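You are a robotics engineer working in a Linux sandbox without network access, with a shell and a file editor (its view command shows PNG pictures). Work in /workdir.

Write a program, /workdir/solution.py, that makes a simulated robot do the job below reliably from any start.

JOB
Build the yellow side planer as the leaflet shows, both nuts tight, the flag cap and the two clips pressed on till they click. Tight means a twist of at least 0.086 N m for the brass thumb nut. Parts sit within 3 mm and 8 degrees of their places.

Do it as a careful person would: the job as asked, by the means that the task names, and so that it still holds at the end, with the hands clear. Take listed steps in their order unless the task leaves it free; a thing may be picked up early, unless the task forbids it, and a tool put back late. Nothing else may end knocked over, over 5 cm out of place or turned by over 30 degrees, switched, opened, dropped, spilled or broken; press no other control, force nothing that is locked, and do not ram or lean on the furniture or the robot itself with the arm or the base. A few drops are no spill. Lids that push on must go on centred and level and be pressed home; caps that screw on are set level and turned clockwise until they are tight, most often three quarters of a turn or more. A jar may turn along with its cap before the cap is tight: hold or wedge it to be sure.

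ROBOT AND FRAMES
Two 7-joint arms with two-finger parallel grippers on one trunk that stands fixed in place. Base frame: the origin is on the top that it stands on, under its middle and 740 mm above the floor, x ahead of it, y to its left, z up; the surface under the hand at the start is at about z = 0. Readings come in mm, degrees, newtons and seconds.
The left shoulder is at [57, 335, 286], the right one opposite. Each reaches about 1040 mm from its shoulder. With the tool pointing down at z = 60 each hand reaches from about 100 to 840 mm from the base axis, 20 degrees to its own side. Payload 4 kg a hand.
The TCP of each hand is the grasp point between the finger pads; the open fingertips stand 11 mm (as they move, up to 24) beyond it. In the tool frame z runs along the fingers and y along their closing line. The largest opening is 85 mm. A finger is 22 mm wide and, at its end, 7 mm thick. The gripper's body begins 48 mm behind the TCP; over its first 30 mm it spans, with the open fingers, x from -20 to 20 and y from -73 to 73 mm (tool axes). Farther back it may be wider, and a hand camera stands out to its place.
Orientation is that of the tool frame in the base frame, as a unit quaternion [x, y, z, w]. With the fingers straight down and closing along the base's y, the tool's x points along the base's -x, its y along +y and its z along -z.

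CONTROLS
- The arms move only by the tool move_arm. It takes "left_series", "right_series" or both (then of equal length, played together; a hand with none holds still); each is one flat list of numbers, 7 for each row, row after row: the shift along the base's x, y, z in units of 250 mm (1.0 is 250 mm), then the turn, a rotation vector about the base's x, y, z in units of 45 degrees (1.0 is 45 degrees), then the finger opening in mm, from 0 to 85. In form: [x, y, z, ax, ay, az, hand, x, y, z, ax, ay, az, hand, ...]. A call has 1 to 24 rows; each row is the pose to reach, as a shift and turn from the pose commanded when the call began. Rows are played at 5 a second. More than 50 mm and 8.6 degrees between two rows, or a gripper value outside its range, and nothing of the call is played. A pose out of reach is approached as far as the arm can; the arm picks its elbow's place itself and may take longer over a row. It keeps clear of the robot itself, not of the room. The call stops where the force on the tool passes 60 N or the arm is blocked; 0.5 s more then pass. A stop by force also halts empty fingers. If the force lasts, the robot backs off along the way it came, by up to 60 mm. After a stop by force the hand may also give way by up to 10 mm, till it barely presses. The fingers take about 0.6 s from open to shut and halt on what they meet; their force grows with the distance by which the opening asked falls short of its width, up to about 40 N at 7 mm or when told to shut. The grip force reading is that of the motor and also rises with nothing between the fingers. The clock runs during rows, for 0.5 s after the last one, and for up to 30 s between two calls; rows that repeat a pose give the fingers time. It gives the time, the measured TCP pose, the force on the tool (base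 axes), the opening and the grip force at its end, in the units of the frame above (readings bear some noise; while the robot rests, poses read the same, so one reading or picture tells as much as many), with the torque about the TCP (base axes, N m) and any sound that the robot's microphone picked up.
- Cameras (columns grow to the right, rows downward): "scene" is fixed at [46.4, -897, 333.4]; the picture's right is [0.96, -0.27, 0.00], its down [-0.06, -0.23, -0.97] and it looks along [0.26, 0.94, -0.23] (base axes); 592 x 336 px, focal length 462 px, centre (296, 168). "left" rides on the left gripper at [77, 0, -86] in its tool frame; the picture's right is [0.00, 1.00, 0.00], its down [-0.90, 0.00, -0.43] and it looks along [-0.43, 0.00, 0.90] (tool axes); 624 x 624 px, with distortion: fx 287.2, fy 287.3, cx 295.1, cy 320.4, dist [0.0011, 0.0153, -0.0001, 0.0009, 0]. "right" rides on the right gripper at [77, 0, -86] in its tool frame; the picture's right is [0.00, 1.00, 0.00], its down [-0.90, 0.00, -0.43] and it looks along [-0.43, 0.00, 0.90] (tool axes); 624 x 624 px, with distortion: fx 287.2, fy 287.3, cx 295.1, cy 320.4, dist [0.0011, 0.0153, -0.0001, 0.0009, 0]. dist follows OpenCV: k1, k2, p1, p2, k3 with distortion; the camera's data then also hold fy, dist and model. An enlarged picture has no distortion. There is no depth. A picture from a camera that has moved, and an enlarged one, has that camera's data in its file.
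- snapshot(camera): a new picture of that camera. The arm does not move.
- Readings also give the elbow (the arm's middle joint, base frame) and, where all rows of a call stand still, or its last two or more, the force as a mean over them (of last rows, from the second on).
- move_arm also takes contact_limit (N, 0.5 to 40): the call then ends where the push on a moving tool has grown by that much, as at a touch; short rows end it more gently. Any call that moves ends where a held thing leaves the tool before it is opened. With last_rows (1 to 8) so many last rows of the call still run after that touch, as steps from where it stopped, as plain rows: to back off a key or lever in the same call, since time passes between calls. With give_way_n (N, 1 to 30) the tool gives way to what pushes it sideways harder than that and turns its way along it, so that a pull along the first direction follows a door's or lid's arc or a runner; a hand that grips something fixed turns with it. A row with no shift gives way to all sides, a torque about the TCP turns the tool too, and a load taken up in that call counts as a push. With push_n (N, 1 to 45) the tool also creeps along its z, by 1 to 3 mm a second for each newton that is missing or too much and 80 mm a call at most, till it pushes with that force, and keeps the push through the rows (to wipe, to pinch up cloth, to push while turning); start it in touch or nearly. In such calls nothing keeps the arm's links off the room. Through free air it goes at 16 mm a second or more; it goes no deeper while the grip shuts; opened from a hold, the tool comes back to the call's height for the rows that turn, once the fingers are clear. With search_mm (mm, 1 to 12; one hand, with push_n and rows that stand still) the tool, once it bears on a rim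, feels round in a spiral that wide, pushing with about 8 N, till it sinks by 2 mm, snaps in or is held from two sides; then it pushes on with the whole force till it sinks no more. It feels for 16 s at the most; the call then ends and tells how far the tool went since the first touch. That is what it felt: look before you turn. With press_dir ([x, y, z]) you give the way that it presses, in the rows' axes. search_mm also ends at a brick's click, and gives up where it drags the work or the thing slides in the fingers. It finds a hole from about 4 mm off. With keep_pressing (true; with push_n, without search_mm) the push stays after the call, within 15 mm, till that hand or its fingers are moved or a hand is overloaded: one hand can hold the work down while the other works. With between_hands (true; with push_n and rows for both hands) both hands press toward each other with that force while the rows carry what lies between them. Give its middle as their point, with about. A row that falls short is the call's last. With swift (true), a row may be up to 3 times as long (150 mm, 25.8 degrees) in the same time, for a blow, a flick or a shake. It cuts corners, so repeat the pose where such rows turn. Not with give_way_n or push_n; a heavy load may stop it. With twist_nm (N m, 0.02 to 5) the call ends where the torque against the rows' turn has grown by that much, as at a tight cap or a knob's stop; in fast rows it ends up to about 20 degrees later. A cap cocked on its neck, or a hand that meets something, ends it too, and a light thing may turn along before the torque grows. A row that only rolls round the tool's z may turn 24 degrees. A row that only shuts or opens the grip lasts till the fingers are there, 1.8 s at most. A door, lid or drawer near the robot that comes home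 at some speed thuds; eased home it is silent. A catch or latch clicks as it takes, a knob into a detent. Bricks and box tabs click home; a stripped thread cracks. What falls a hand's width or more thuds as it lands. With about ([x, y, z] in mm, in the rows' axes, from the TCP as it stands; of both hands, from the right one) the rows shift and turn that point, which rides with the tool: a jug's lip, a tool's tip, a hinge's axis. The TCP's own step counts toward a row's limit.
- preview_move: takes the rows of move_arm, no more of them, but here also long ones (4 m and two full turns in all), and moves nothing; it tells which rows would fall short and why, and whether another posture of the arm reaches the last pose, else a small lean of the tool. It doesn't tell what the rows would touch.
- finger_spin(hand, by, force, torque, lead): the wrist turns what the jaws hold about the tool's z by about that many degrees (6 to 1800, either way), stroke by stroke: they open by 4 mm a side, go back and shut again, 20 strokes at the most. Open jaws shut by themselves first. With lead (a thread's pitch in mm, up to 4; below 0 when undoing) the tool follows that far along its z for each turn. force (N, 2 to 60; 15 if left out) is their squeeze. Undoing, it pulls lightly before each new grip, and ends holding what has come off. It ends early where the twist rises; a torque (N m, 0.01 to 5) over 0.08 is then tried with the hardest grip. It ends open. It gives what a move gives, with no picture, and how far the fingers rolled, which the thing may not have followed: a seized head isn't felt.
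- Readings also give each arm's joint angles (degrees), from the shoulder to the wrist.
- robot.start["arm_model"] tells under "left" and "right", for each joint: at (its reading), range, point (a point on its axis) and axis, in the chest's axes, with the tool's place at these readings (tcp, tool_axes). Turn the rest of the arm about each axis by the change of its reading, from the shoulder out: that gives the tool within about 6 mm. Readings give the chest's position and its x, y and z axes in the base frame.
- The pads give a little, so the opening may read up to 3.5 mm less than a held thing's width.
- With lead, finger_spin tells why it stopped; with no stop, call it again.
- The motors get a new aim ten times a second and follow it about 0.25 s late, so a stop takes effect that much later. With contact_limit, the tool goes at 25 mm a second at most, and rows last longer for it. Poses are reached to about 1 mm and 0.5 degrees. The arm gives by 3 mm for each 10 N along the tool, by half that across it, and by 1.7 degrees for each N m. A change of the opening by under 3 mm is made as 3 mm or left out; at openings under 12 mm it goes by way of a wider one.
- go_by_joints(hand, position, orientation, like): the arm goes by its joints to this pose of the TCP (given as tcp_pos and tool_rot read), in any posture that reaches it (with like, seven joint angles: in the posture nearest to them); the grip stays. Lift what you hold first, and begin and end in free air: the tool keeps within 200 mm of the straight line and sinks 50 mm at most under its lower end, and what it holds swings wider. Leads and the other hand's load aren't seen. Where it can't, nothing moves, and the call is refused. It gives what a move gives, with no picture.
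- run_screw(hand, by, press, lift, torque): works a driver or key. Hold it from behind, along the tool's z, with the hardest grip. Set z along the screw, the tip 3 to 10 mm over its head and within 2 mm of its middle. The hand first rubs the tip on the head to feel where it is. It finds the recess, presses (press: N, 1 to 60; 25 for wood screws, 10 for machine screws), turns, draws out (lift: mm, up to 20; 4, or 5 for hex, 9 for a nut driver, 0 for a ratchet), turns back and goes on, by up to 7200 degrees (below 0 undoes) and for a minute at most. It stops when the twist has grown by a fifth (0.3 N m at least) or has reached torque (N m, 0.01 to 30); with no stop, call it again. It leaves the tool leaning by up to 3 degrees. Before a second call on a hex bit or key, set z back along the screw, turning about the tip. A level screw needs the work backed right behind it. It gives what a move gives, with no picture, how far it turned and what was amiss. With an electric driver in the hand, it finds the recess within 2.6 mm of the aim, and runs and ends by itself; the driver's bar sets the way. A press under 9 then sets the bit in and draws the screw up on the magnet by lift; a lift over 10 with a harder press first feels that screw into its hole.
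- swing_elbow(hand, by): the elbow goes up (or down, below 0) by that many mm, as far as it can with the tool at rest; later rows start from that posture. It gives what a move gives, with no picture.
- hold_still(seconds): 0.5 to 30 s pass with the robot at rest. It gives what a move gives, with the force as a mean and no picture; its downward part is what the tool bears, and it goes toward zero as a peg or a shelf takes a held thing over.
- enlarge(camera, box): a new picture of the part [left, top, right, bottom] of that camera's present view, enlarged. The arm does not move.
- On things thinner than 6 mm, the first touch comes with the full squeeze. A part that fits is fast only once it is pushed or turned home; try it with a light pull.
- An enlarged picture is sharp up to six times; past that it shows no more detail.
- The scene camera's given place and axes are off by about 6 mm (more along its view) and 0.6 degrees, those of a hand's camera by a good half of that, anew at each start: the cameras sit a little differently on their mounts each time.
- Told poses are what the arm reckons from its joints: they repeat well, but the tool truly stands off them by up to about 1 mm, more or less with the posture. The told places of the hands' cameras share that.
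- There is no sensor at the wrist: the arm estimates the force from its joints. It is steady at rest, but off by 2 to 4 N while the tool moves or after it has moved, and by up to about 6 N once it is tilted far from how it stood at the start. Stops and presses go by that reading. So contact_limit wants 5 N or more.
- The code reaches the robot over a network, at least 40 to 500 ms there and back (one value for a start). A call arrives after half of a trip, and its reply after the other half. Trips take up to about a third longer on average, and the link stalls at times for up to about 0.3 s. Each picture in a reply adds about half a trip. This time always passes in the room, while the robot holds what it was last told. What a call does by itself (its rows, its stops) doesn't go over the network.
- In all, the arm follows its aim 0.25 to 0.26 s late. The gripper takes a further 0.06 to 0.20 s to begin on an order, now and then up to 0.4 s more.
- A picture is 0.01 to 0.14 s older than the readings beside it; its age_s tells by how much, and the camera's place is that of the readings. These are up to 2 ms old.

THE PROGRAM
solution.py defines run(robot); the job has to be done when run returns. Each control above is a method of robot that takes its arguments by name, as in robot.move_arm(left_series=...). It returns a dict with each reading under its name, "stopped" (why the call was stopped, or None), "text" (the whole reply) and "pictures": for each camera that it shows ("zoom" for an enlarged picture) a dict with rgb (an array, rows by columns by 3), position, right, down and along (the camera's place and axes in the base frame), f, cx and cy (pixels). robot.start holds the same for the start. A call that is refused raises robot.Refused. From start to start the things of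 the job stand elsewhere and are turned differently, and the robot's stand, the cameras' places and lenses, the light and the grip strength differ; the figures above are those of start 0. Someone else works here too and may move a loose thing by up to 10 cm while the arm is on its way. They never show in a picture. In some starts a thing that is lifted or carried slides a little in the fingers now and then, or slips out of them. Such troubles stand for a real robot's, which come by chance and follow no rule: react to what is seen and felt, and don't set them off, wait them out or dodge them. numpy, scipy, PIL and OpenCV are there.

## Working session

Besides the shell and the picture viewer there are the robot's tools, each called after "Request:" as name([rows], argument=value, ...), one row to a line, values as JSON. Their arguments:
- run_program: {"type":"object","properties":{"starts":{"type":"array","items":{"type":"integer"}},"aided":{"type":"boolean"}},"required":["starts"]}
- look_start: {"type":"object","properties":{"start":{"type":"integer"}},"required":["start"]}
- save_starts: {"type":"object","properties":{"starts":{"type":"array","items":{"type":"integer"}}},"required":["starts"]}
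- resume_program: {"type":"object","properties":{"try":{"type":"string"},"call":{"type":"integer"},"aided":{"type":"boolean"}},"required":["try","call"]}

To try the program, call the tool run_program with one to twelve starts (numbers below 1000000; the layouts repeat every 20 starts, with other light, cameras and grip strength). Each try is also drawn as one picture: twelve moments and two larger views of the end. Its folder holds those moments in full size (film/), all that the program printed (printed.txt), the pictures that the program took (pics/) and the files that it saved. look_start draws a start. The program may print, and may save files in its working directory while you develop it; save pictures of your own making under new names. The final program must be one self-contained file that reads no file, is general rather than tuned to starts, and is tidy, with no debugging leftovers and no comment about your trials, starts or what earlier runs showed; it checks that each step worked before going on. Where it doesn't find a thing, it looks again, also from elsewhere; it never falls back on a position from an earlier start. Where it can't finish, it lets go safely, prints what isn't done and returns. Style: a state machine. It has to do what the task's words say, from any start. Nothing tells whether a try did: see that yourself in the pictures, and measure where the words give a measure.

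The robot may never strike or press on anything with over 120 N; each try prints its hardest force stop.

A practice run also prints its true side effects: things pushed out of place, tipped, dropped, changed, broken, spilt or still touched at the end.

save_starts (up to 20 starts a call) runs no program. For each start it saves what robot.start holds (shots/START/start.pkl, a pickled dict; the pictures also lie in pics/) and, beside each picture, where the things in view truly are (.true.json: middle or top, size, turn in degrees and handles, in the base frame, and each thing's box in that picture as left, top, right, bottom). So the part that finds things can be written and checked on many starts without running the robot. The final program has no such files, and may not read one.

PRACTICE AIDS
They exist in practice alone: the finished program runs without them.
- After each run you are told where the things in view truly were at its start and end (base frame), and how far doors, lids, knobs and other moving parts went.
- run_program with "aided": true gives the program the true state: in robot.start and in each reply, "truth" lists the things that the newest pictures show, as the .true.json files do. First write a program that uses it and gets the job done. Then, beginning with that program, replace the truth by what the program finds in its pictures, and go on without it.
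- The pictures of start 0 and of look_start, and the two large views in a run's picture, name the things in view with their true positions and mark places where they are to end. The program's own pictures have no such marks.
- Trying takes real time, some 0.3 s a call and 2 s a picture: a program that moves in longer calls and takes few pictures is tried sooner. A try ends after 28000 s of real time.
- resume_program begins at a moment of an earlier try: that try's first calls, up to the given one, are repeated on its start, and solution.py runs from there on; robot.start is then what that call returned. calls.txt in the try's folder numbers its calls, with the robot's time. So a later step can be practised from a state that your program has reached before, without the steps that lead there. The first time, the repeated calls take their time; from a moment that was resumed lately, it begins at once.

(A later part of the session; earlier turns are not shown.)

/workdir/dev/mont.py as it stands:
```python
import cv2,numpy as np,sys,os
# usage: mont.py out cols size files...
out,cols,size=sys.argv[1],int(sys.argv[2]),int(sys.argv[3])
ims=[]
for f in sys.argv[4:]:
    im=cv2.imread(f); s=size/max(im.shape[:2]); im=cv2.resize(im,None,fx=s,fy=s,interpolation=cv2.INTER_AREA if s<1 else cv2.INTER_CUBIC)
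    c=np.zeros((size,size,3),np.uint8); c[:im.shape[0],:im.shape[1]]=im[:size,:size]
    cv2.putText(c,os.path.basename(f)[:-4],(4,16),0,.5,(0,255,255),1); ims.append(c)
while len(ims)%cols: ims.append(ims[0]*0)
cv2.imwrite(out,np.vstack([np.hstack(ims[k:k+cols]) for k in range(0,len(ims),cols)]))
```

View /workdir/v/a.png

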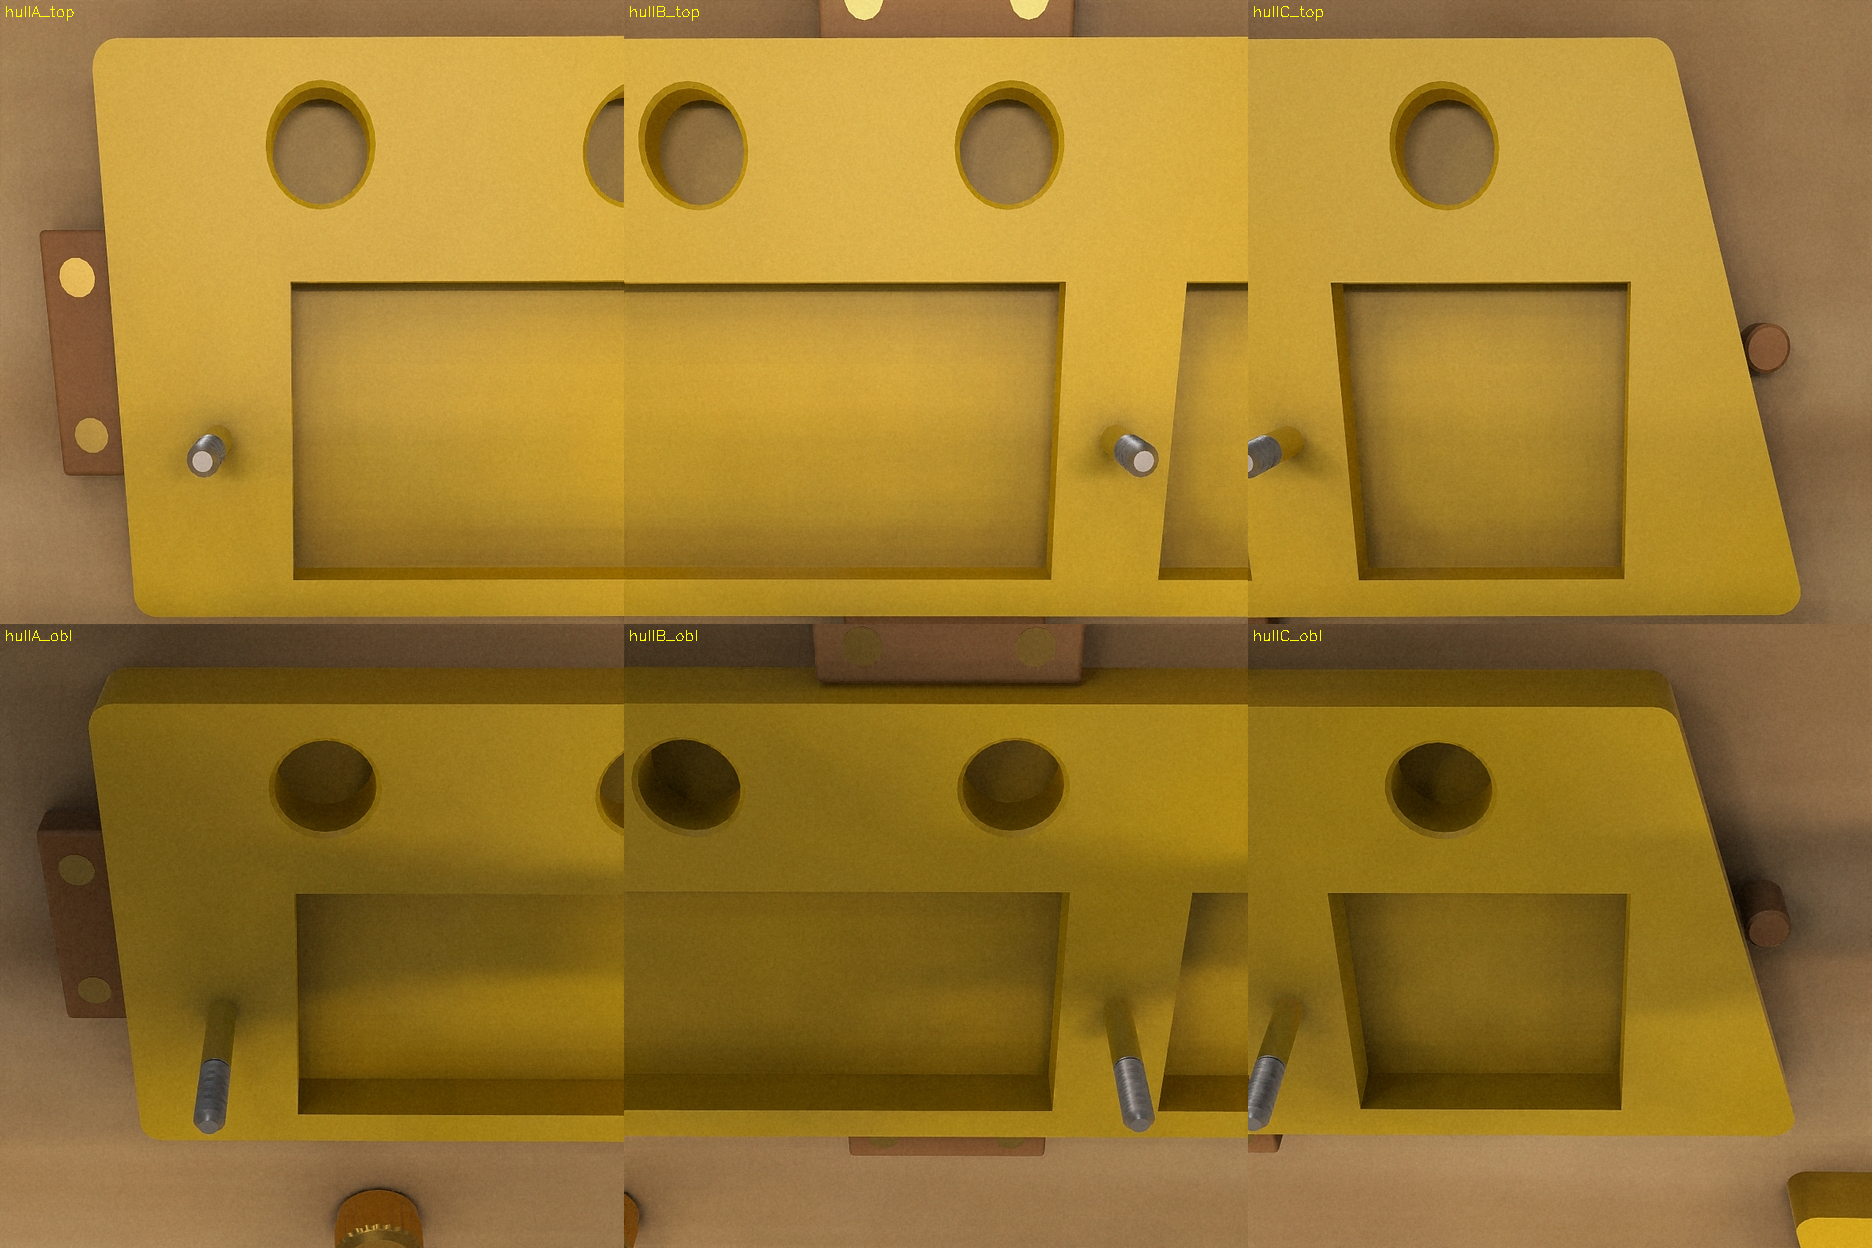

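View /workdir/v/b.png

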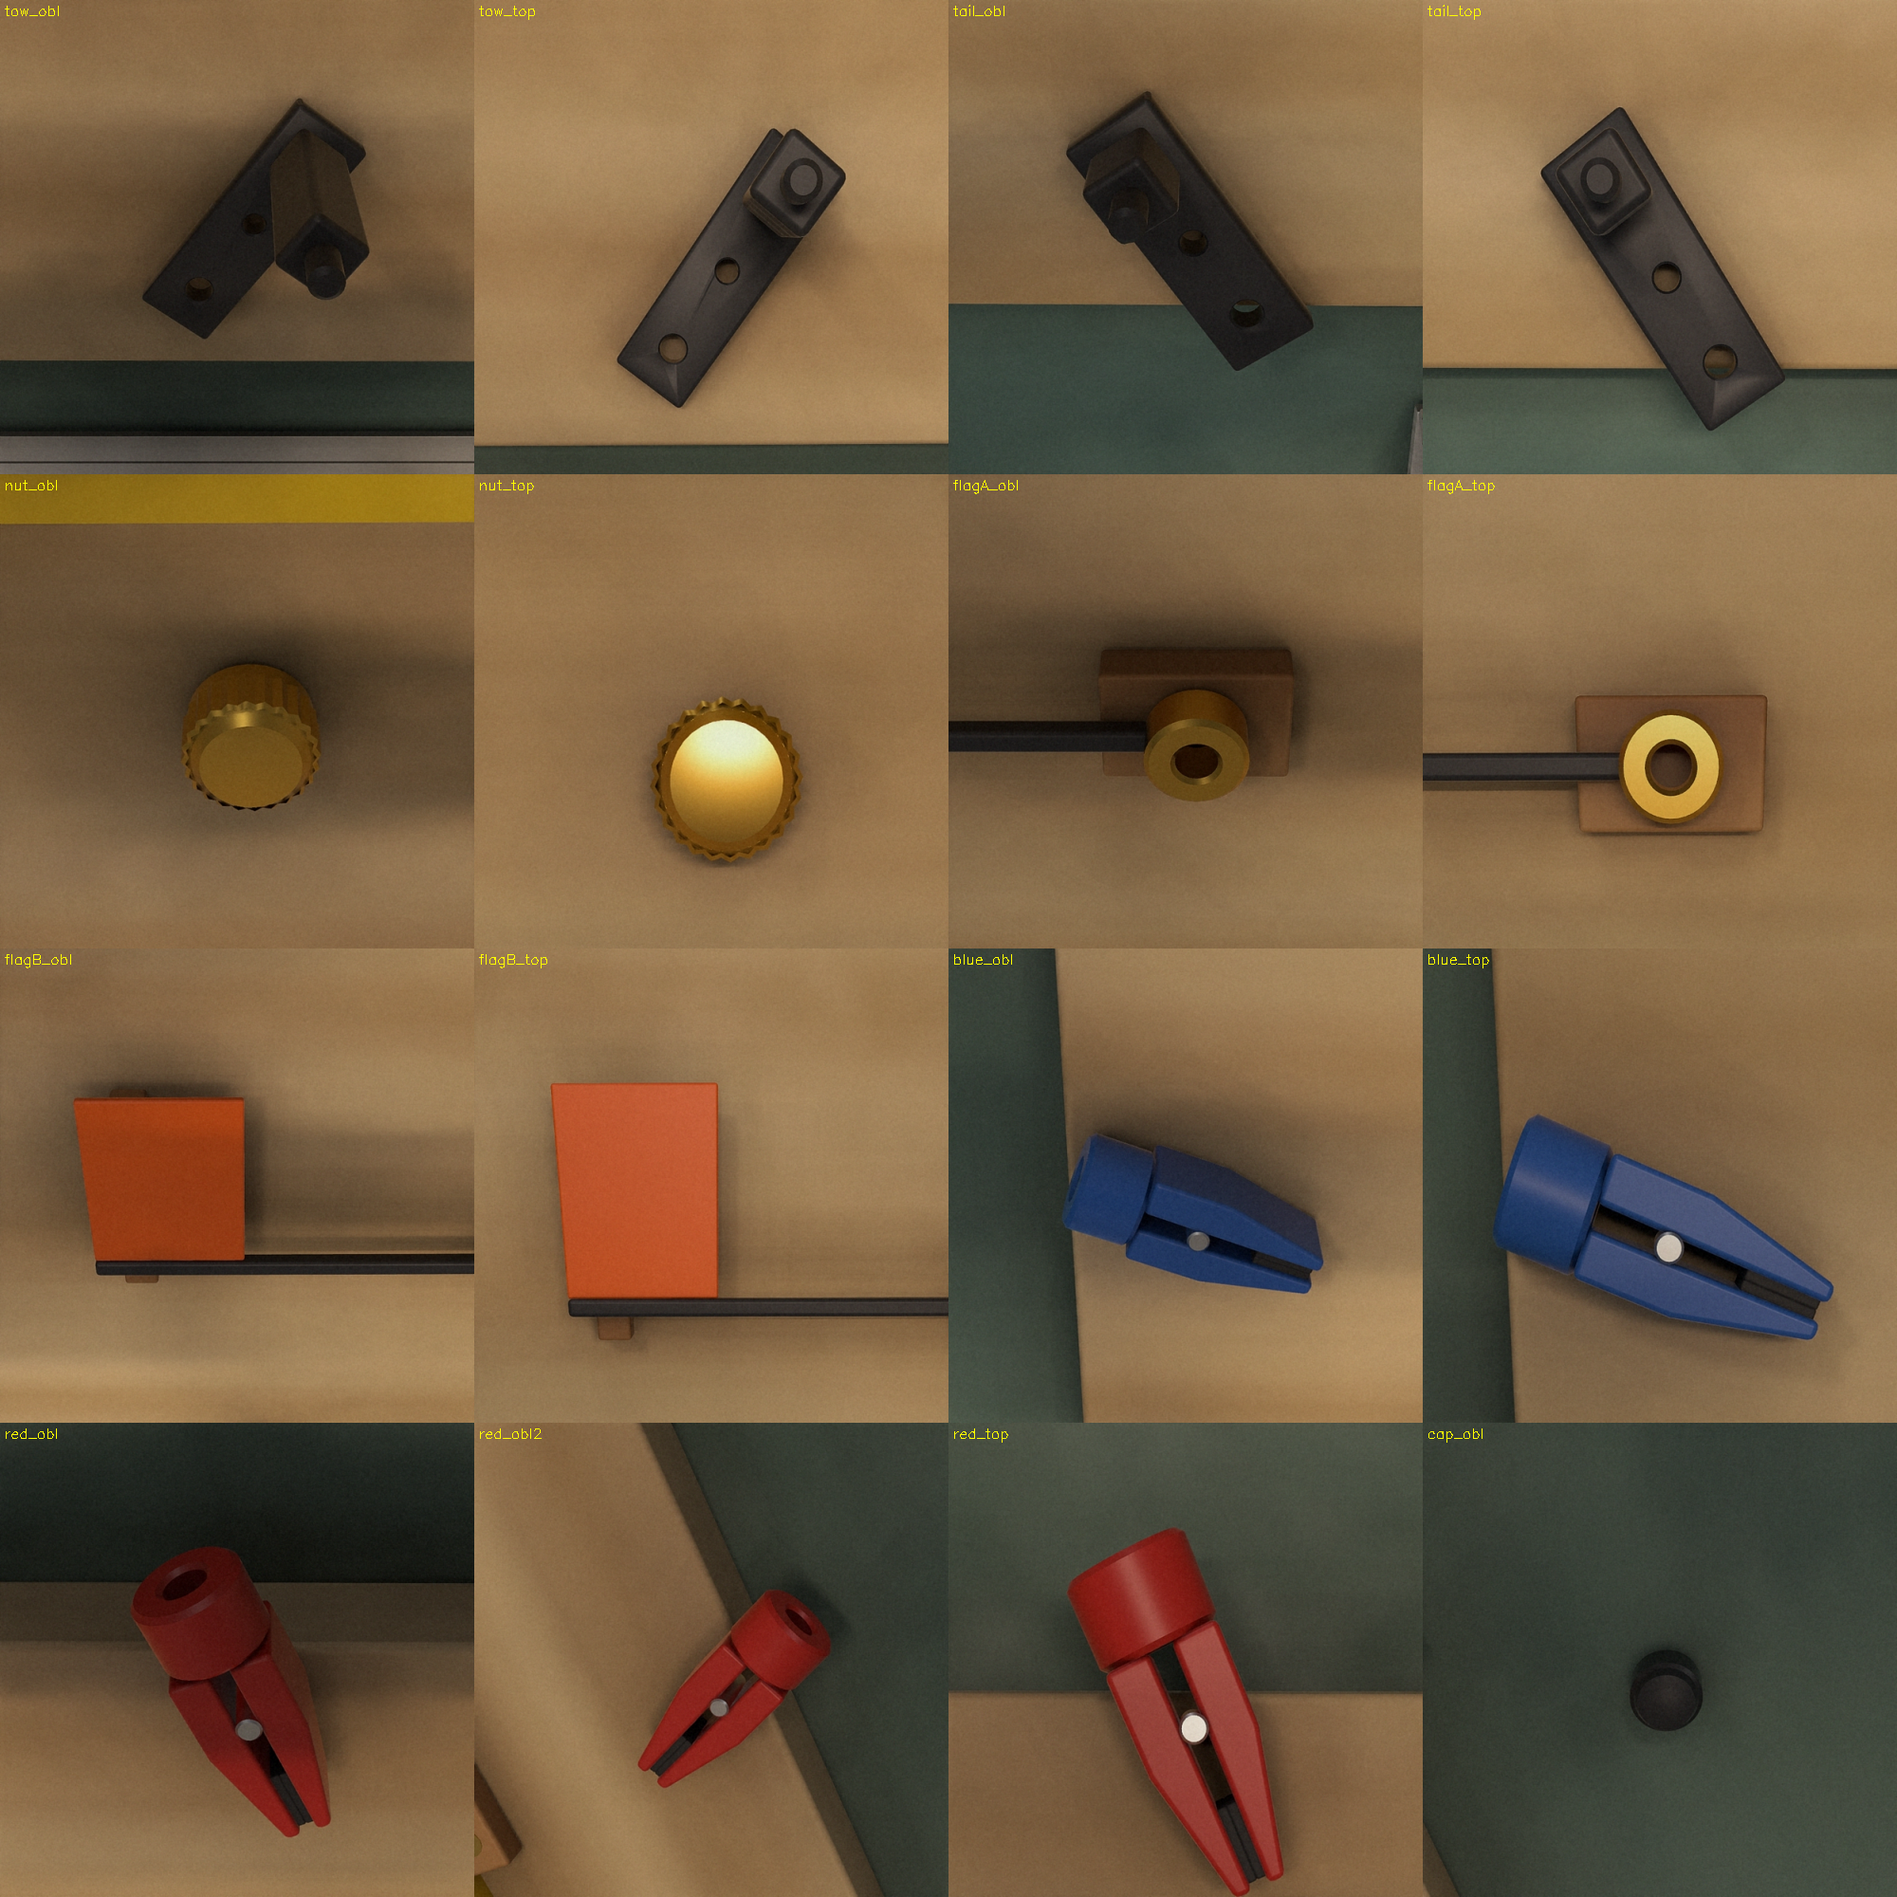

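```bash
cd /workdir; cat > dev/base0.py <<'EOF'
import numpy as np, cv2, pickle, time
from scipy.spatial.transform import Rotation as Rot
R0=np.diag([-1.,1,-1])
def rz(a): return Rot.from_euler('z',a,degrees=True).as_matrix()
def ry(a): return Rot.from_euler('y',a,degrees=True).as_matrix()
def rx(a): return Rot.from_euler('x',a,degrees=True).as_matrix()
class B:
    def __init__(s,robot):
        s.r=robot; s.last=robot.start; s.g={h:min(85,robot.start[h+'_grip_width']) for h in('left','right')}; s.n=0; s.log=[]
        pickle.dump({k:v for k,v in robot.start.items() if k!='pictures'},open('start.pkl','wb'))
    def call(s,name,**kw):
        r=getattr(s.r,name)(**kw)
        if 'left_tcp_pos' in r: s.last=r
        s.log.append((name,kw,{k:v for k,v in r.items() if k not in('pictures',)}))
        pickle.dump(s.log,open('log.pkl','wb'))
        return r
    def pose(s,h):
        return np.array(s.last[h+'_tcp_pos'],float),Rot.from_quat(s.last[h+'_tool_rot']).as_matrix()
    def go(s,h,p,R=None,g=None,step=40,ast=8,hold=0,**kw):
        p=np.array(p,float)
        if g is not None: s.g[h]=g
        for _ in range(4):
            p0,Rc=s.pose(h)
            if R is None: R=Rc
            d=p-p0; rv=np.degrees(Rot.from_matrix(R@Rc.T).as_rotvec())
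            n=int(max(1,np.ceil(np.linalg.norm(d)/step),np.ceil(np.linalg.norm(rv)/ast)))
            rows=[]
            for i in range(1,min(n+hold,24)+1):
                i=min(i,n)
                rows+=list(d*i/n/250)+list(rv*i/n/45)+[s.g[h]]
            s.call('move_arm',**{h+'_series':[float(x) for x in rows]},**kw)
            if s.last['stopped']: print('STOP',s.last['stopped']); return s.last
            if n<=24:
                p0,Rc=s.pose(h)
                if np.linalg.norm(p-p0)>3: print('SHORT',h,p,p0,s.last[h+'_joint angles'],[l for l in s.last['text'].split('\n') if not l.startswith(('left_','right_','chest','time'))])
                return s.last
    def save(s,name,pic):
        pic=dict(pic); pic['state']={k:v for k,v in s.last.items() if k not in('pictures','text')}
        pickle.dump(pic,open(name+'.pkl','wb')); cv2.imwrite(name+'.png',pic['rgb'][...,::-1])
    def snap(s,h,name):
        r=s.call('snapshot',camera=h); s.save(name,r['pictures'][h]); return r
    def zoom(s,h,box,name):
        r=s.call('enlarge',camera=h,box=[int(np.clip(b,0,624)) for b in box]); s.save(name,r['pictures']['zoom']); return r
    def zoomat(s,h,P,half,name):
        pp,RR=s.pose(h); P=np.array(P,float)
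        c=pp+RR@[77,0,-86]
        pic=dict(position=c,right=RR@[0,1,0],down=RR@[-.9025,0,-.4307],along=RR@[-.4307,0,.9025],f=287,cx=295,cy=320)
        u=proj(pic,P); w=max(52,287*half/((P-c)@pic['along'])); u=np.clip(u,w,624-w)
        return s.zoom(h,[u[0]-w,u[1]-w,u[0]+w,u[1]+w],name)
def proj(pic,P):
    d=np.asarray(P,float)-pic['position']; z=d@pic['along']
    return np.stack([pic['cx']+pic['f']*(d@pic['right'])/z,pic['cy']+pic['f']*(d@pic['down'])/z],-1)
EOF
cat dev/base0.py - > solution.py <<'EOF'
def run(robot):
    b=B(robot)
    def look(h,name,P,half,yaw=0,dz=110,back=0,tilt=0):
        P=np.array(P,float)
        R=rz(yaw)@ry(-tilt)@R0
        if back=='top':
            p=P+[0,0,dz+86]-R@[77,0,-86]
        else:
            p=P-R@[0,0,dz]
        p0,_=b.pose(h)
        if p0[2]<170: b.go(h,[p0[0],p0[1],170])
        b.go(h,[p[0],p[1],max(170,p[2])],R); r=b.go(h,p,R,hold=2)
        print(name,r[h+'_joint angles'],r.get(h+" joints allow a turn about the tool's z of"))
        b.zoomat(h,P,half,name)
    H=[330,-40,30]
    b.go('right',[400,-350,300])
    for n,P,hf in [('covA',[448,130,30],50),('covB',[448,210,30],50),('covC',[448,290,30],50),('foam',[335,300,27],40)]:
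        look('left',n+'_top',P,hf,back='top',dz=90)
        look('left',n+'_obl',P,hf,dz=70,tilt=10)
    look('left','cov_all',[448,210,30],140,back='top',dz=110)
    look('left','cov_obl2',[440,210,40],50,dz=70,yaw=90,tilt=0)
    look('left','cov_obl3',[440,210,40],50,dz=70,yaw=0,tilt=35)
    look('left','slug_obl',[282,214,27],15,dz=60,yaw=0,tilt=0)
    for k,(yaw,tilt) in enumerate([(0,0),(60,0),(120,0),(180,0),(90,20),(0,25),(0,-20)]):
        look('left',f'calL{k}',H,140,dz=110,yaw=yaw,tilt=tilt)
    for g in (85,70,55,40,25,14,0):
        p,R=b.pose('left'); b.go('left',p,R,g=g,hold=3)
        b.zoom('left',[140,290,450,600],f'finL{g}')
    b.go('left',[400,350,300],R0,g=85)
    for k,(yaw,tilt) in enumerate([(0,0),(60,0),(120,0),(180,0),(90,20),(0,25),(0,-20)]):
        look('right',f'calR{k}',H,140,dz=110,yaw=yaw,tilt=tilt)
    look('right','tow_side',[472,-8,45],45,dz=80,yaw=53,tilt=30)
    look('right','tow_side2',[472,-8,45],45,dz=80,yaw=0,tilt=40)
    look('right','nut_side',[413,-118,25],15,dz=60,yaw=0,tilt=35)
    look('right','stud_side',[345,-145,45],25,dz=60,yaw=0,tilt=35)
    look('right','flag_side',[395,-290,30],70,dz=80,yaw=0,tilt=25)
    look('right','tail_side',[494,-303,30],40,dz=70,yaw=0,tilt=40)
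    # small steps
    b.go('right',[380,-120,120],R0,hold=3)
    for d in ([0,0,0],[.3,0,0],[.3,0,0],[.3,0,0],[-.3,0,0],[-.3,0,0],[0,.5,0],[0,-.5,0],[0,0,-.5],[0,0,.5],[0,0,-20],[0,0,0],[20,0,0],[0,0,0],[-20,0,20],[0,0,0]):
        p0=b.pose('right')[0]
        r=b.call('move_arm',right_series=[d[0]/250,d[1]/250,d[2]/250,0,0,0,85])
        print(d,np.round(b.pose('right')[0]-p0,1),r['right_tcp_pos'],r['right_tool_rot'],r['right_ft_force'])
    print(b.call('preview_move',right_series=[-1,-.8,0,0,0,0,85])['text'])
    r=b.call('preview_move',right_series=[0,0,0,0,0,-2,85]);print({k:v for k,v in r.items() if k!='truth'})
    r=b.call('preview_move',right_series=[0,0,0,0,0,2,85]);print({k:v for k,v in r.items() if k!='truth'})
    # gripper seen from the other hand
    b.go('left',[400,120,250],R0)
    b.go('right',[400,-120,330],R0)
    b.go('right',[400,-60,330],rz(90)@ry(-55)@R0)
    for yaw in (0,90):
      for g in (85,25):
        b.go('left',[400,200,250],rz(yaw)@R0,g=g,hold=3)
        b.zoomat('right',[400,200,330],130,f'grip{yaw}_{g}')
EOF
```

```text
(no output)
```

Request:
run_program(starts=[0])

```text
start 0: the program ran to its end; ended at 226 s after 172 calls; force stops 0; side effects: none; picture: runs/004_start0/film.png
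truly, at the start (base frame, mm): ballast slug middle [190.0, 150.0, 9.0], turned -174.0 degrees; ballast slug middle [196.0, 221.0, 9.0], turned 10.0 degrees; ballast slug middle [282.0, 214.0, 27.0], turned 62.0 degrees; short foam float middle [335.0, 300.0, 27.0], turned -90.0 degrees; long foam float middle [335.0, 180.0, 27.0], turned -90.0 degrees; planer cover middle [448.0, 211.0, 33.0], turned 89.0 degrees; tow arm middle [472.0, -8.0, 48.0], turned -37.0 degrees; tail bracket middle [494.0, -303.0, 34.0], turned 35.0 degrees; strike flag middle [377.0, -294.0, 31.0], turned -180.0 degrees; red release clip middle [214.0, -39.0, 25.0], turned 115.0 degrees; blue release clip middle [284.0, -398.0, 25.0], turned 159.0 degrees; brass thumb nut middle [413.0, -118.0, 25.0], turned -86.0 degrees; brass thumb nut middle [212.0, -125.0, 25.0], turned 117.0 degrees; flag cap middle [152.0, -14.0, 6.0], turned 167.0 degrees; planer hull middle [330.0, -40.0, 39.0], turned -90.0 degrees; planer leaflet middle [638.0, -43.0, 133.0], turned -90.0 degrees
truly, at the end (base frame, mm): ballast slug middle [163.0, 206.0, 9.0], turned -47.0 degrees; ballast slug middle [190.0, 150.0, 9.0], turned -174.0 degrees; ballast slug middle [196.0, 221.0, 9.0], turned 10.0 degrees; ballast slug middle [282.0, 214.0, 27.0], turned 62.0 degrees; short foam float middle [335.0, 300.0, 27.0], turned -90.0 degrees; long foam float middle [335.0, 180.0, 27.0], turned -90.0 degrees; planer cover middle [448.0, 211.0, 33.0], turned 89.0 degrees; tow arm middle [472.0, -8.0, 48.0], turned -37.0 degrees; tail bracket middle [494.0, -303.0, 34.0], turned 35.0 degrees; strike flag middle [377.0, -294.0, 31.0], turned -180.0 degrees; red release clip middle [214.0, -39.0, 25.0], turned 115.0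 degrees; blue release clip middle [284.0, -398.0, 25.0], turned 159.0 degrees; brass thumb nut middle [413.0, -118.0, 25.0], turned -86.0 degrees; brass thumb nut middle [212.0, -125.0, 25.0], turned 117.0 degrees; flag cap middle [152.0, -14.0, 6.0], turned 167.0 degrees; planer hull middle [330.0, -40.0, 39.0], turned -90.0 degrees
as far as the arm can: row 1 (row 1: joint 4 at its end (1 is at the shoulder); short by 23.0 mm and 1.0 degrees)', "right joints allow a turn about the tool's z of: [230.0, -130.0]"]
SHORT right [ 449.00486732 -303.           83.62311102] [ 338.  -191.   170.1] [-15.7, 25.9, -86.0, 145.1, 79.4, 56.7, 50.4] ['right hand out of reach, approached as far as the arm can: row 1 (row 1: joint 4 at its end (1 is at the shoulder); short by 33.0 mm and 2.0 degrees)', "right joints allow a turn about the tool's z of: [230.0, -130.0]"]
tail_side [-15.7, 25.9, -86.0, 145.1, 79.4, 56.7, 50.4] [230.0, -130.0]
[0, 0, 0] [ 0.  -0.1  0.1] [380.2, -120.3, 119.6] [-0.001, 1.0, -0.002, 0.0] [-0.1, -0.5, 0.4]
[0.3, 0, 0] [-0.1  0.  -0.1] [380.1, -120.3, 119.5] [-0.001, 1.0, -0.002, 0.0] [0.0, -0.3, 0.5]
[0.3, 0, 0] [ 1.2 -0.3  0. ] [381.3, -120.6, 119.5] [-0.001, 1.0, -0.002, 0.0] [-0.1, -0.1, -0.6]
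[0.3, 0, 0] [-0.1  0.1  0. ] [381.2, -120.5, 119.5] [-0.001, 1.0, -0.002, 0.0] [-0.1, -0.2, -0.6]
[-0.3, 0, 0] [0. 0. 0.] [381.2, -120.5, 119.5] [-0.001, 1.0, -0.002, 0.0] [-0.1, -0.2, -0.6]
[-0.3, 0, 0] [0. 0. 0.] [381.2, -120.5, 119.5] [-0.001, 1.0, -0.002, 0.0] [-0.1, -0.2, -0.6]
[0, 0.5, 0] [-0.6  1.1 -0.1] [380.6, -119.4, 119.4] [-0.001, 1.0, -0.002, 0.0] [0.8, 0.2, -1.1]
[0, -0.5, 0] [-0.5 -0.9  0. ] [380.1, -120.3, 119.4] [-0.001, 1.0, -0.002, 0.0] [0.0, 0.3, -1.2]
[0, 0, -0.5] [0.1 0.1 0. ] [380.2, -120.2, 119.4] [-0.001, 1.0, -0.002, 0.0] [0.0, 0.3, -1.2]
[0, 0, 0.5] [ 0.  -0.1  0. ] [380.2, -120.3, 119.4] [-0.001, 1.0, -0.002, 0.0] [0.1, 0.4, -1.1]
[0, 0, -20] [  0.2   0.  -19.6] [380.4, -120.3, 99.8] [-0.001, 1.0, -0.003, 0.0] [-0.7, 2.5, -1.6]
[0, 0, 0] [ 0.1 -0.1 -0.2] [380.5, -120.4, 99.6] [-0.001, 1.0, -0.002, 0.0] [0.1, 1.9, -1.1]
[20, 0, 0] [20.  0.  1.] [400.5, -120.4, 100.6] [-0.001, 1.0, -0.002, 0.001] [-0.5, 1.6, -0.3]
[0, 0, 0] [-0.1  0.  -0.1] [400.4, -120.4, 100.5] [-0.001, 1.0, -0.002, 0.0] [-0.6, 1.5, -0.3]
[-20, 0, 20] [-20.3  -0.1  20.3] [380.1, -120.5, 120.8] [-0.001, 1.0, -0.002, 0.002] [0.5, 1.0, -0.4]
[0, 0, 0] [ 0.4  0.2 -0.3] [380.5, -120.3, 120.5] [-0.001, 1.0, -0.002, 0.0] [0.6, 0.7, -0.5]
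right hand would fall short: row 1 (row 1: joint 4 at its end (1 is at the shoulder); short by 118.0 mm and 0.0 degrees; no clear posture reaches the last pose from here)
{'stopped': None, 'text': 'every row is in reach', 'every row is in reach': '', 'pictures': {}}
{'stopped': None, 'text': 'every row is in reach', 'every row is in reach': '', 'pictures': {}}
```

```bash
cd /workdir; cut -c1-330 runs/004_start0/printed.txt | head -70; cd runs/004_start0; python3 ../../dev/mont.py ../../v/a.png 4 480 cov*.png foam*.png slug*.png; python3 ../../dev/mont.py ../../v/b.png 4 480 grip*.png finL85.png finL40.png finL14.png finL0.png *_side*.png
```

```text
covA_top [-2.3, 46.0, -44.7, 88.6, 35.6, 60.5, 128.0] [70.0, -360.0]
covA_obl [4.3, 34.0, -39.0, 115.6, 47.1, 37.9, 105.2] [90.0, -360.0]
covB_top [-13.0, 43.6, -45.7, 93.9, 35.5, 58.1, 136.1] [60.0, -360.0]
covB_obl [-9.5, 30.9, -40.3, 121.8, 46.6, 33.1, 115.4] [80.0, -360.0]
covC_top [-23.8, 42.4, -46.7, 97.2, 36.1, 56.4, 144.1] [50.0, -360.0]
covC_obl [-23.8, 29.6, -41.5, 124.9, 46.4, 30.2, 127.5] [70.0, -360.0]
foam_top [-30.9, 31.8, -49.8, 118.7, 35.2, 45.0, 139.6] [70.0, -360.0]
foam_obl [-24.2, 18.2, -39.1, 144.2, 50.0, 17.8, 120.3] [90.0, -350.0]
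cov_all [-14.1, 42.5, -48.1, 93.0, 35.4, 60.9, 135.5] [60.0, -360.0]
cov_obl2 [-1.5, 30.5, -26.1, 111.3, 18.8, 42.5, 54.6] [170.0, -310.0]
SHORT left [399.84964946 210.          97.3406431 ] [400.6 210.  155. ] [-7.9, 19.9, -54.9, 144.7, 98.9, 39.4, 48.0] ['left hand out of reach, approached as far as the arm can: row 1 (row 1: joint 4 at its end (1 is at the shoulder); short by 21.0 mm and 0.0 degrees)', "left joints allow a turn about the tool's z of: [120.0, -22
cov_obl3 [-7.9, 19.9, -54.9, 144.7, 98.9, 39.4, 48.0] [120.0, -220.0]
slug_obl [-19.4, 34.0, -64.0, 137.9, 53.0, 38.8, 93.8] [120.0, -360.0]
calL0 [19.3, 44.7, -58.2, 97.0, 42.1, 63.0, 89.5] [100.0, -360.0]
calL1 [26.3, 38.0, -43.5, 97.8, 30.8, 56.6, 38.9] [170.0, -300.0]
calL2 [35.5, 33.8, -27.5, 97.9, 18.9, 52.9, -10.6] [230.0, -240.0]
calL3 [44.4, 31.6, -13.6, 98.1, 8.8, 51.4, -61.6] [280.0, -180.0]
calL4 [46.9, 50.5, -31.0, 71.5, 29.5, 84.6, 9.7] [190.0, -250.0]
calL5 [43.9, 35.7, -45.8, 114.4, 63.6, 57.8, 51.3] [130.0, -310.0]
calL6 [13.6, 58.8, -61.8, 77.5, 32.2, 78.9, 107.1] [90.0, -350.0]
calR0 [16.3, 31.8, -44.2, 109.0, 28.4, 51.1, 105.2] [360.0, -110.0]
calR1 [7.3, 38.8, -60.5, 109.1, 40.5, 56.9, 153.9] [360.0, -50.0]
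SHORT right [330. -40. 140.] [327.9 -40.4 159.4] [9.7, 86.1, -120.3, 108.0, 75.9, 117.3, 175.5] ['right hand out of reach, approached as far as the arm can: row 1 (row 1: joint 6, 7 at its end (1 is at the shoulder); short by 20.0 mm and 2.0 degrees)', "right joints allow a turn about the tool's z of: [360.0, 0.0]"]
calR2 [9.7, 86.1, -120.3, 108.0, 75.9, 117.3, 175.5] [360.0, 0.0]
SHORT right [330. -40. 170.] [326.5 -40.4 170.1] [9.9, 84.8, -120.8, 107.2, 74.7, 117.5, 175.4] ['right hand out of reach, approached as far as the arm can: row 1 (row 1: joint 6, 7 at its end (1 is at the shoulder); short by 1.0 mm and 8.0 degrees)', "right joints allow a turn about the tool's z of: [360.0, 0.0]"]
SHORT right [330. -40. 140.] [326.5 -40.4 170.2] [9.9, 84.8, -120.8, 107.2, 74.7, 117.5, 175.4] ['right hand out of reach, approached as far as the arm can: row 1 (row 1: joint 6, 7 at its end (1 is at the shoulder); short by 4.0 mm and 7.0 degrees)', "right joints allow a turn about the tool's z of: [360.0, 0.0]"]
calR3 [9.9, 84.8, -120.8, 107.2, 74.7, 117.5, 175.4] [360.0, 0.0]
calR4 [-11.8, 90.2, -120.5, 126.6, 80.4, 96.5, 153.9] [360.0, -20.0]
calR5 [21.4, 60.3, -90.0, 127.8, 79.6, 93.4, 33.1] [220.0, -140.0]
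calR6 [-1.1, 78.9, -98.3, 89.2, 58.9, 97.9, 87.2] [360.0, -90.0]
tow_side [-15.1, 86.1, -104.8, 123.5, 103.3, 83.3, 123.8] [300.0, -50.0]
tow_side2 [18.8, 65.4, -75.7, 120.9, 102.5, 95.0, 41.9] [220.0, -130.0]
nut_side [9.8, 66.6, -77.3, 140.7, 102.4, 94.3, 29.8] [210.0, -150.0]
SHORT right [ 310.58541382 -145.           94.14912266] [ 311.4 -144.2  150.3] [11.9, 43.2, -85.9, 145.0, 80.2, 81.7, 27.3] ['right hand out of reach, approached as far as the arm can: row 1 (row 1: joint 4 at its end (1 is at the shoulder); short by 19.0 mm and 0.0 degrees)', "right joints allow a turn about the tool's z of: [2
stud_side [11.9, 43.2, -85.9, 145.0, 80.2, 81.7, 27.3] [210.0, -150.0]
SHORT right [ 361.19053906 -290.          170.        ] [ 324.8 -179.4  170.9] [-10.3, 26.1, -86.2, 144.8, 77.0, 59.1, 47.3] ['right hand out of reach, approached as far as the arm can: row 2 (row 2: joint 4 at its end (1 is at the shoulder); short by 39.0 mm and 2.0 degrees)', "right joints allow a turn about the tool's z of: [
SHORT right [ 361.19053906 -290.          102.50462296] [ 326.  -182.7  169.3] [-11.9, 25.9, -86.1, 144.9, 77.3, 57.9, 48.3] ['right hand out of reach, approached as far as the arm can: row 1 (row 1: joint 4 at its end (1 is at the shoulder); short by 30.0 mm and 1.0 degrees)', "right joints allow a turn about the tool's z of: [
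flag_side [-11.9, 25.9, -86.1, 144.9, 77.3, 57.9, 48.3] [230.0, -140.0]
SHORT right [ 449.00486732 -303.          170.        ] [ 334.5 -189.2  171.1] [-15.2, 25.2, -86.1, 145.0, 78.6, 56.4, 50.3] ['right hand out of reach, approached as far as the arm can: row 1 (row 1: joint 4 at its end (1 is at the shoulder); short by 23.0 mm and 1.0 degrees)', "right joints allow a turn about the tool's z of: [
SHORT right [ 449.00486732 -303.           83.62311102] [ 338.  -191.   170.1] [-15.7, 25.9, -86.0, 145.1, 79.4, 56.7, 50.4] ['right hand out of reach, approached as far as the arm can: row 1 (row 1: joint 4 at its end (1 is at the shoulder); short by 33.0 mm and 2.0 degrees)', "right joints allow a turn about the tool's z of: [
tail_side [-15.7, 25.9, -86.0, 145.1, 79.4, 56.7, 50.4] [230.0, -130.0]
[0, 0, 0] [ 0.  -0.1  0.1] [380.2, -120.3, 119.6] [-0.001, 1.0, -0.002, 0.0] [-0.1, -0.5, 0.4]
[0.3, 0, 0] [-0.1  0.  -0.1] [380.1, -120.3, 119.5] [-0.001, 1.0, -0.002, 0.0] [0.0, -0.3, 0.5]
[0.3, 0, 0] [ 1.2 -0.3  0. ] [381.3, -120.6, 119.5] [-0.001, 1.0, -0.002, 0.0] [-0.1, -0.1, -0.6]
[0.3, 0, 0] [-0.1  0.1  0. ] [381.2, -120.5, 119.5] [-0.001, 1.0, -0.002, 0.0] [-0.1, -0.2, -0.6]
[-0.3, 0, 0] [0. 0. 0.] [381.2, -120.5, 119.5] [-0.001, 1.0, -0.002, 0.0] [-0.1, -0.2, -0.6]
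[-0.3, 0, 0] [0. 0. 0.] [381.2, -120.5, 119.5] [-0.001, 1.0, -0.002, 0.0] [-0.1, -0.2, -0.6]
[0, 0.5, 0] [-0.6  1.1 -0.1] [380.6, -119.4, 119.4] [-0.001, 1.0, -0.002, 0.0] [0.8, 0.2, -1.1]
[0, -0.5, 0] [-0.5 -0.9  0. ] [380.1, -120.3, 119.4] [-0.001, 1.0, -0.002, 0.0] [0.0, 0.3, -1.2]
[0, 0, -0.5] [0.1 0.1 0. ] [380.2, -120.2, 119.4] [-0.001, 1.0, -0.002, 0.0] [0.0, 0.3, -1.2]
[0, 0, 0.5] [ 0.  -0.1  0. ] [380.2, -120.3, 119.4] [-0.001, 1.0, -0.002, 0.0] [0.1, 0.4, -1.1]
[0, 0, -20] [  0.2   0.  -19.6] [380.4, -120.3, 99.8] [-0.001, 1.0, -0.003, 0.0] [-0.7, 2.5, -1.6]
[0, 0, 0] [ 0.1 -0.1 -0.2] [380.5, -120.4, 99.6] [-0.001, 1.0, -0.002, 0.0] [0.1, 1.9, -1.1]
[20, 0, 0] [20.  0.  1.] [400.5, -120.4, 100.6] [-0.001, 1.0, -0.002, 0.001] [-0.5, 1.6, -0.3]
[0, 0, 0] [-0.1  0.  -0.1] [400.4, -120.4, 100.5] [-0.001, 1.0, -0.002, 0.0] [-0.6, 1.5, -0.3]
[-20, 0, 20] [-20.3  -0.1  20.3] [380.1, -120.5, 120.8] [-0.001, 1.0, -0.002, 0.002] [0.5, 1.0, -0.4]
[0, 0, 0] [ 0.4  0.2 -0.3] [380.5, -120.3, 120.5] [-0.001, 1.0, -0.002, 0.0] [0.6, 0.7, -0.5]
right hand would fall short: row 1 (row 1: joint 4 at its end (1 is at the shoulder); short by 118.0 mm and 0.0 degrees; no clear posture reaches the last pose from here)
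{'stopped': None, 'text': 'every row is in reach', 'every row is in reach': '', 'pictures': {}}
{'stopped': None, 'text': 'every row is in reach', 'every row is in reach': '', 'pictures': {}}
```

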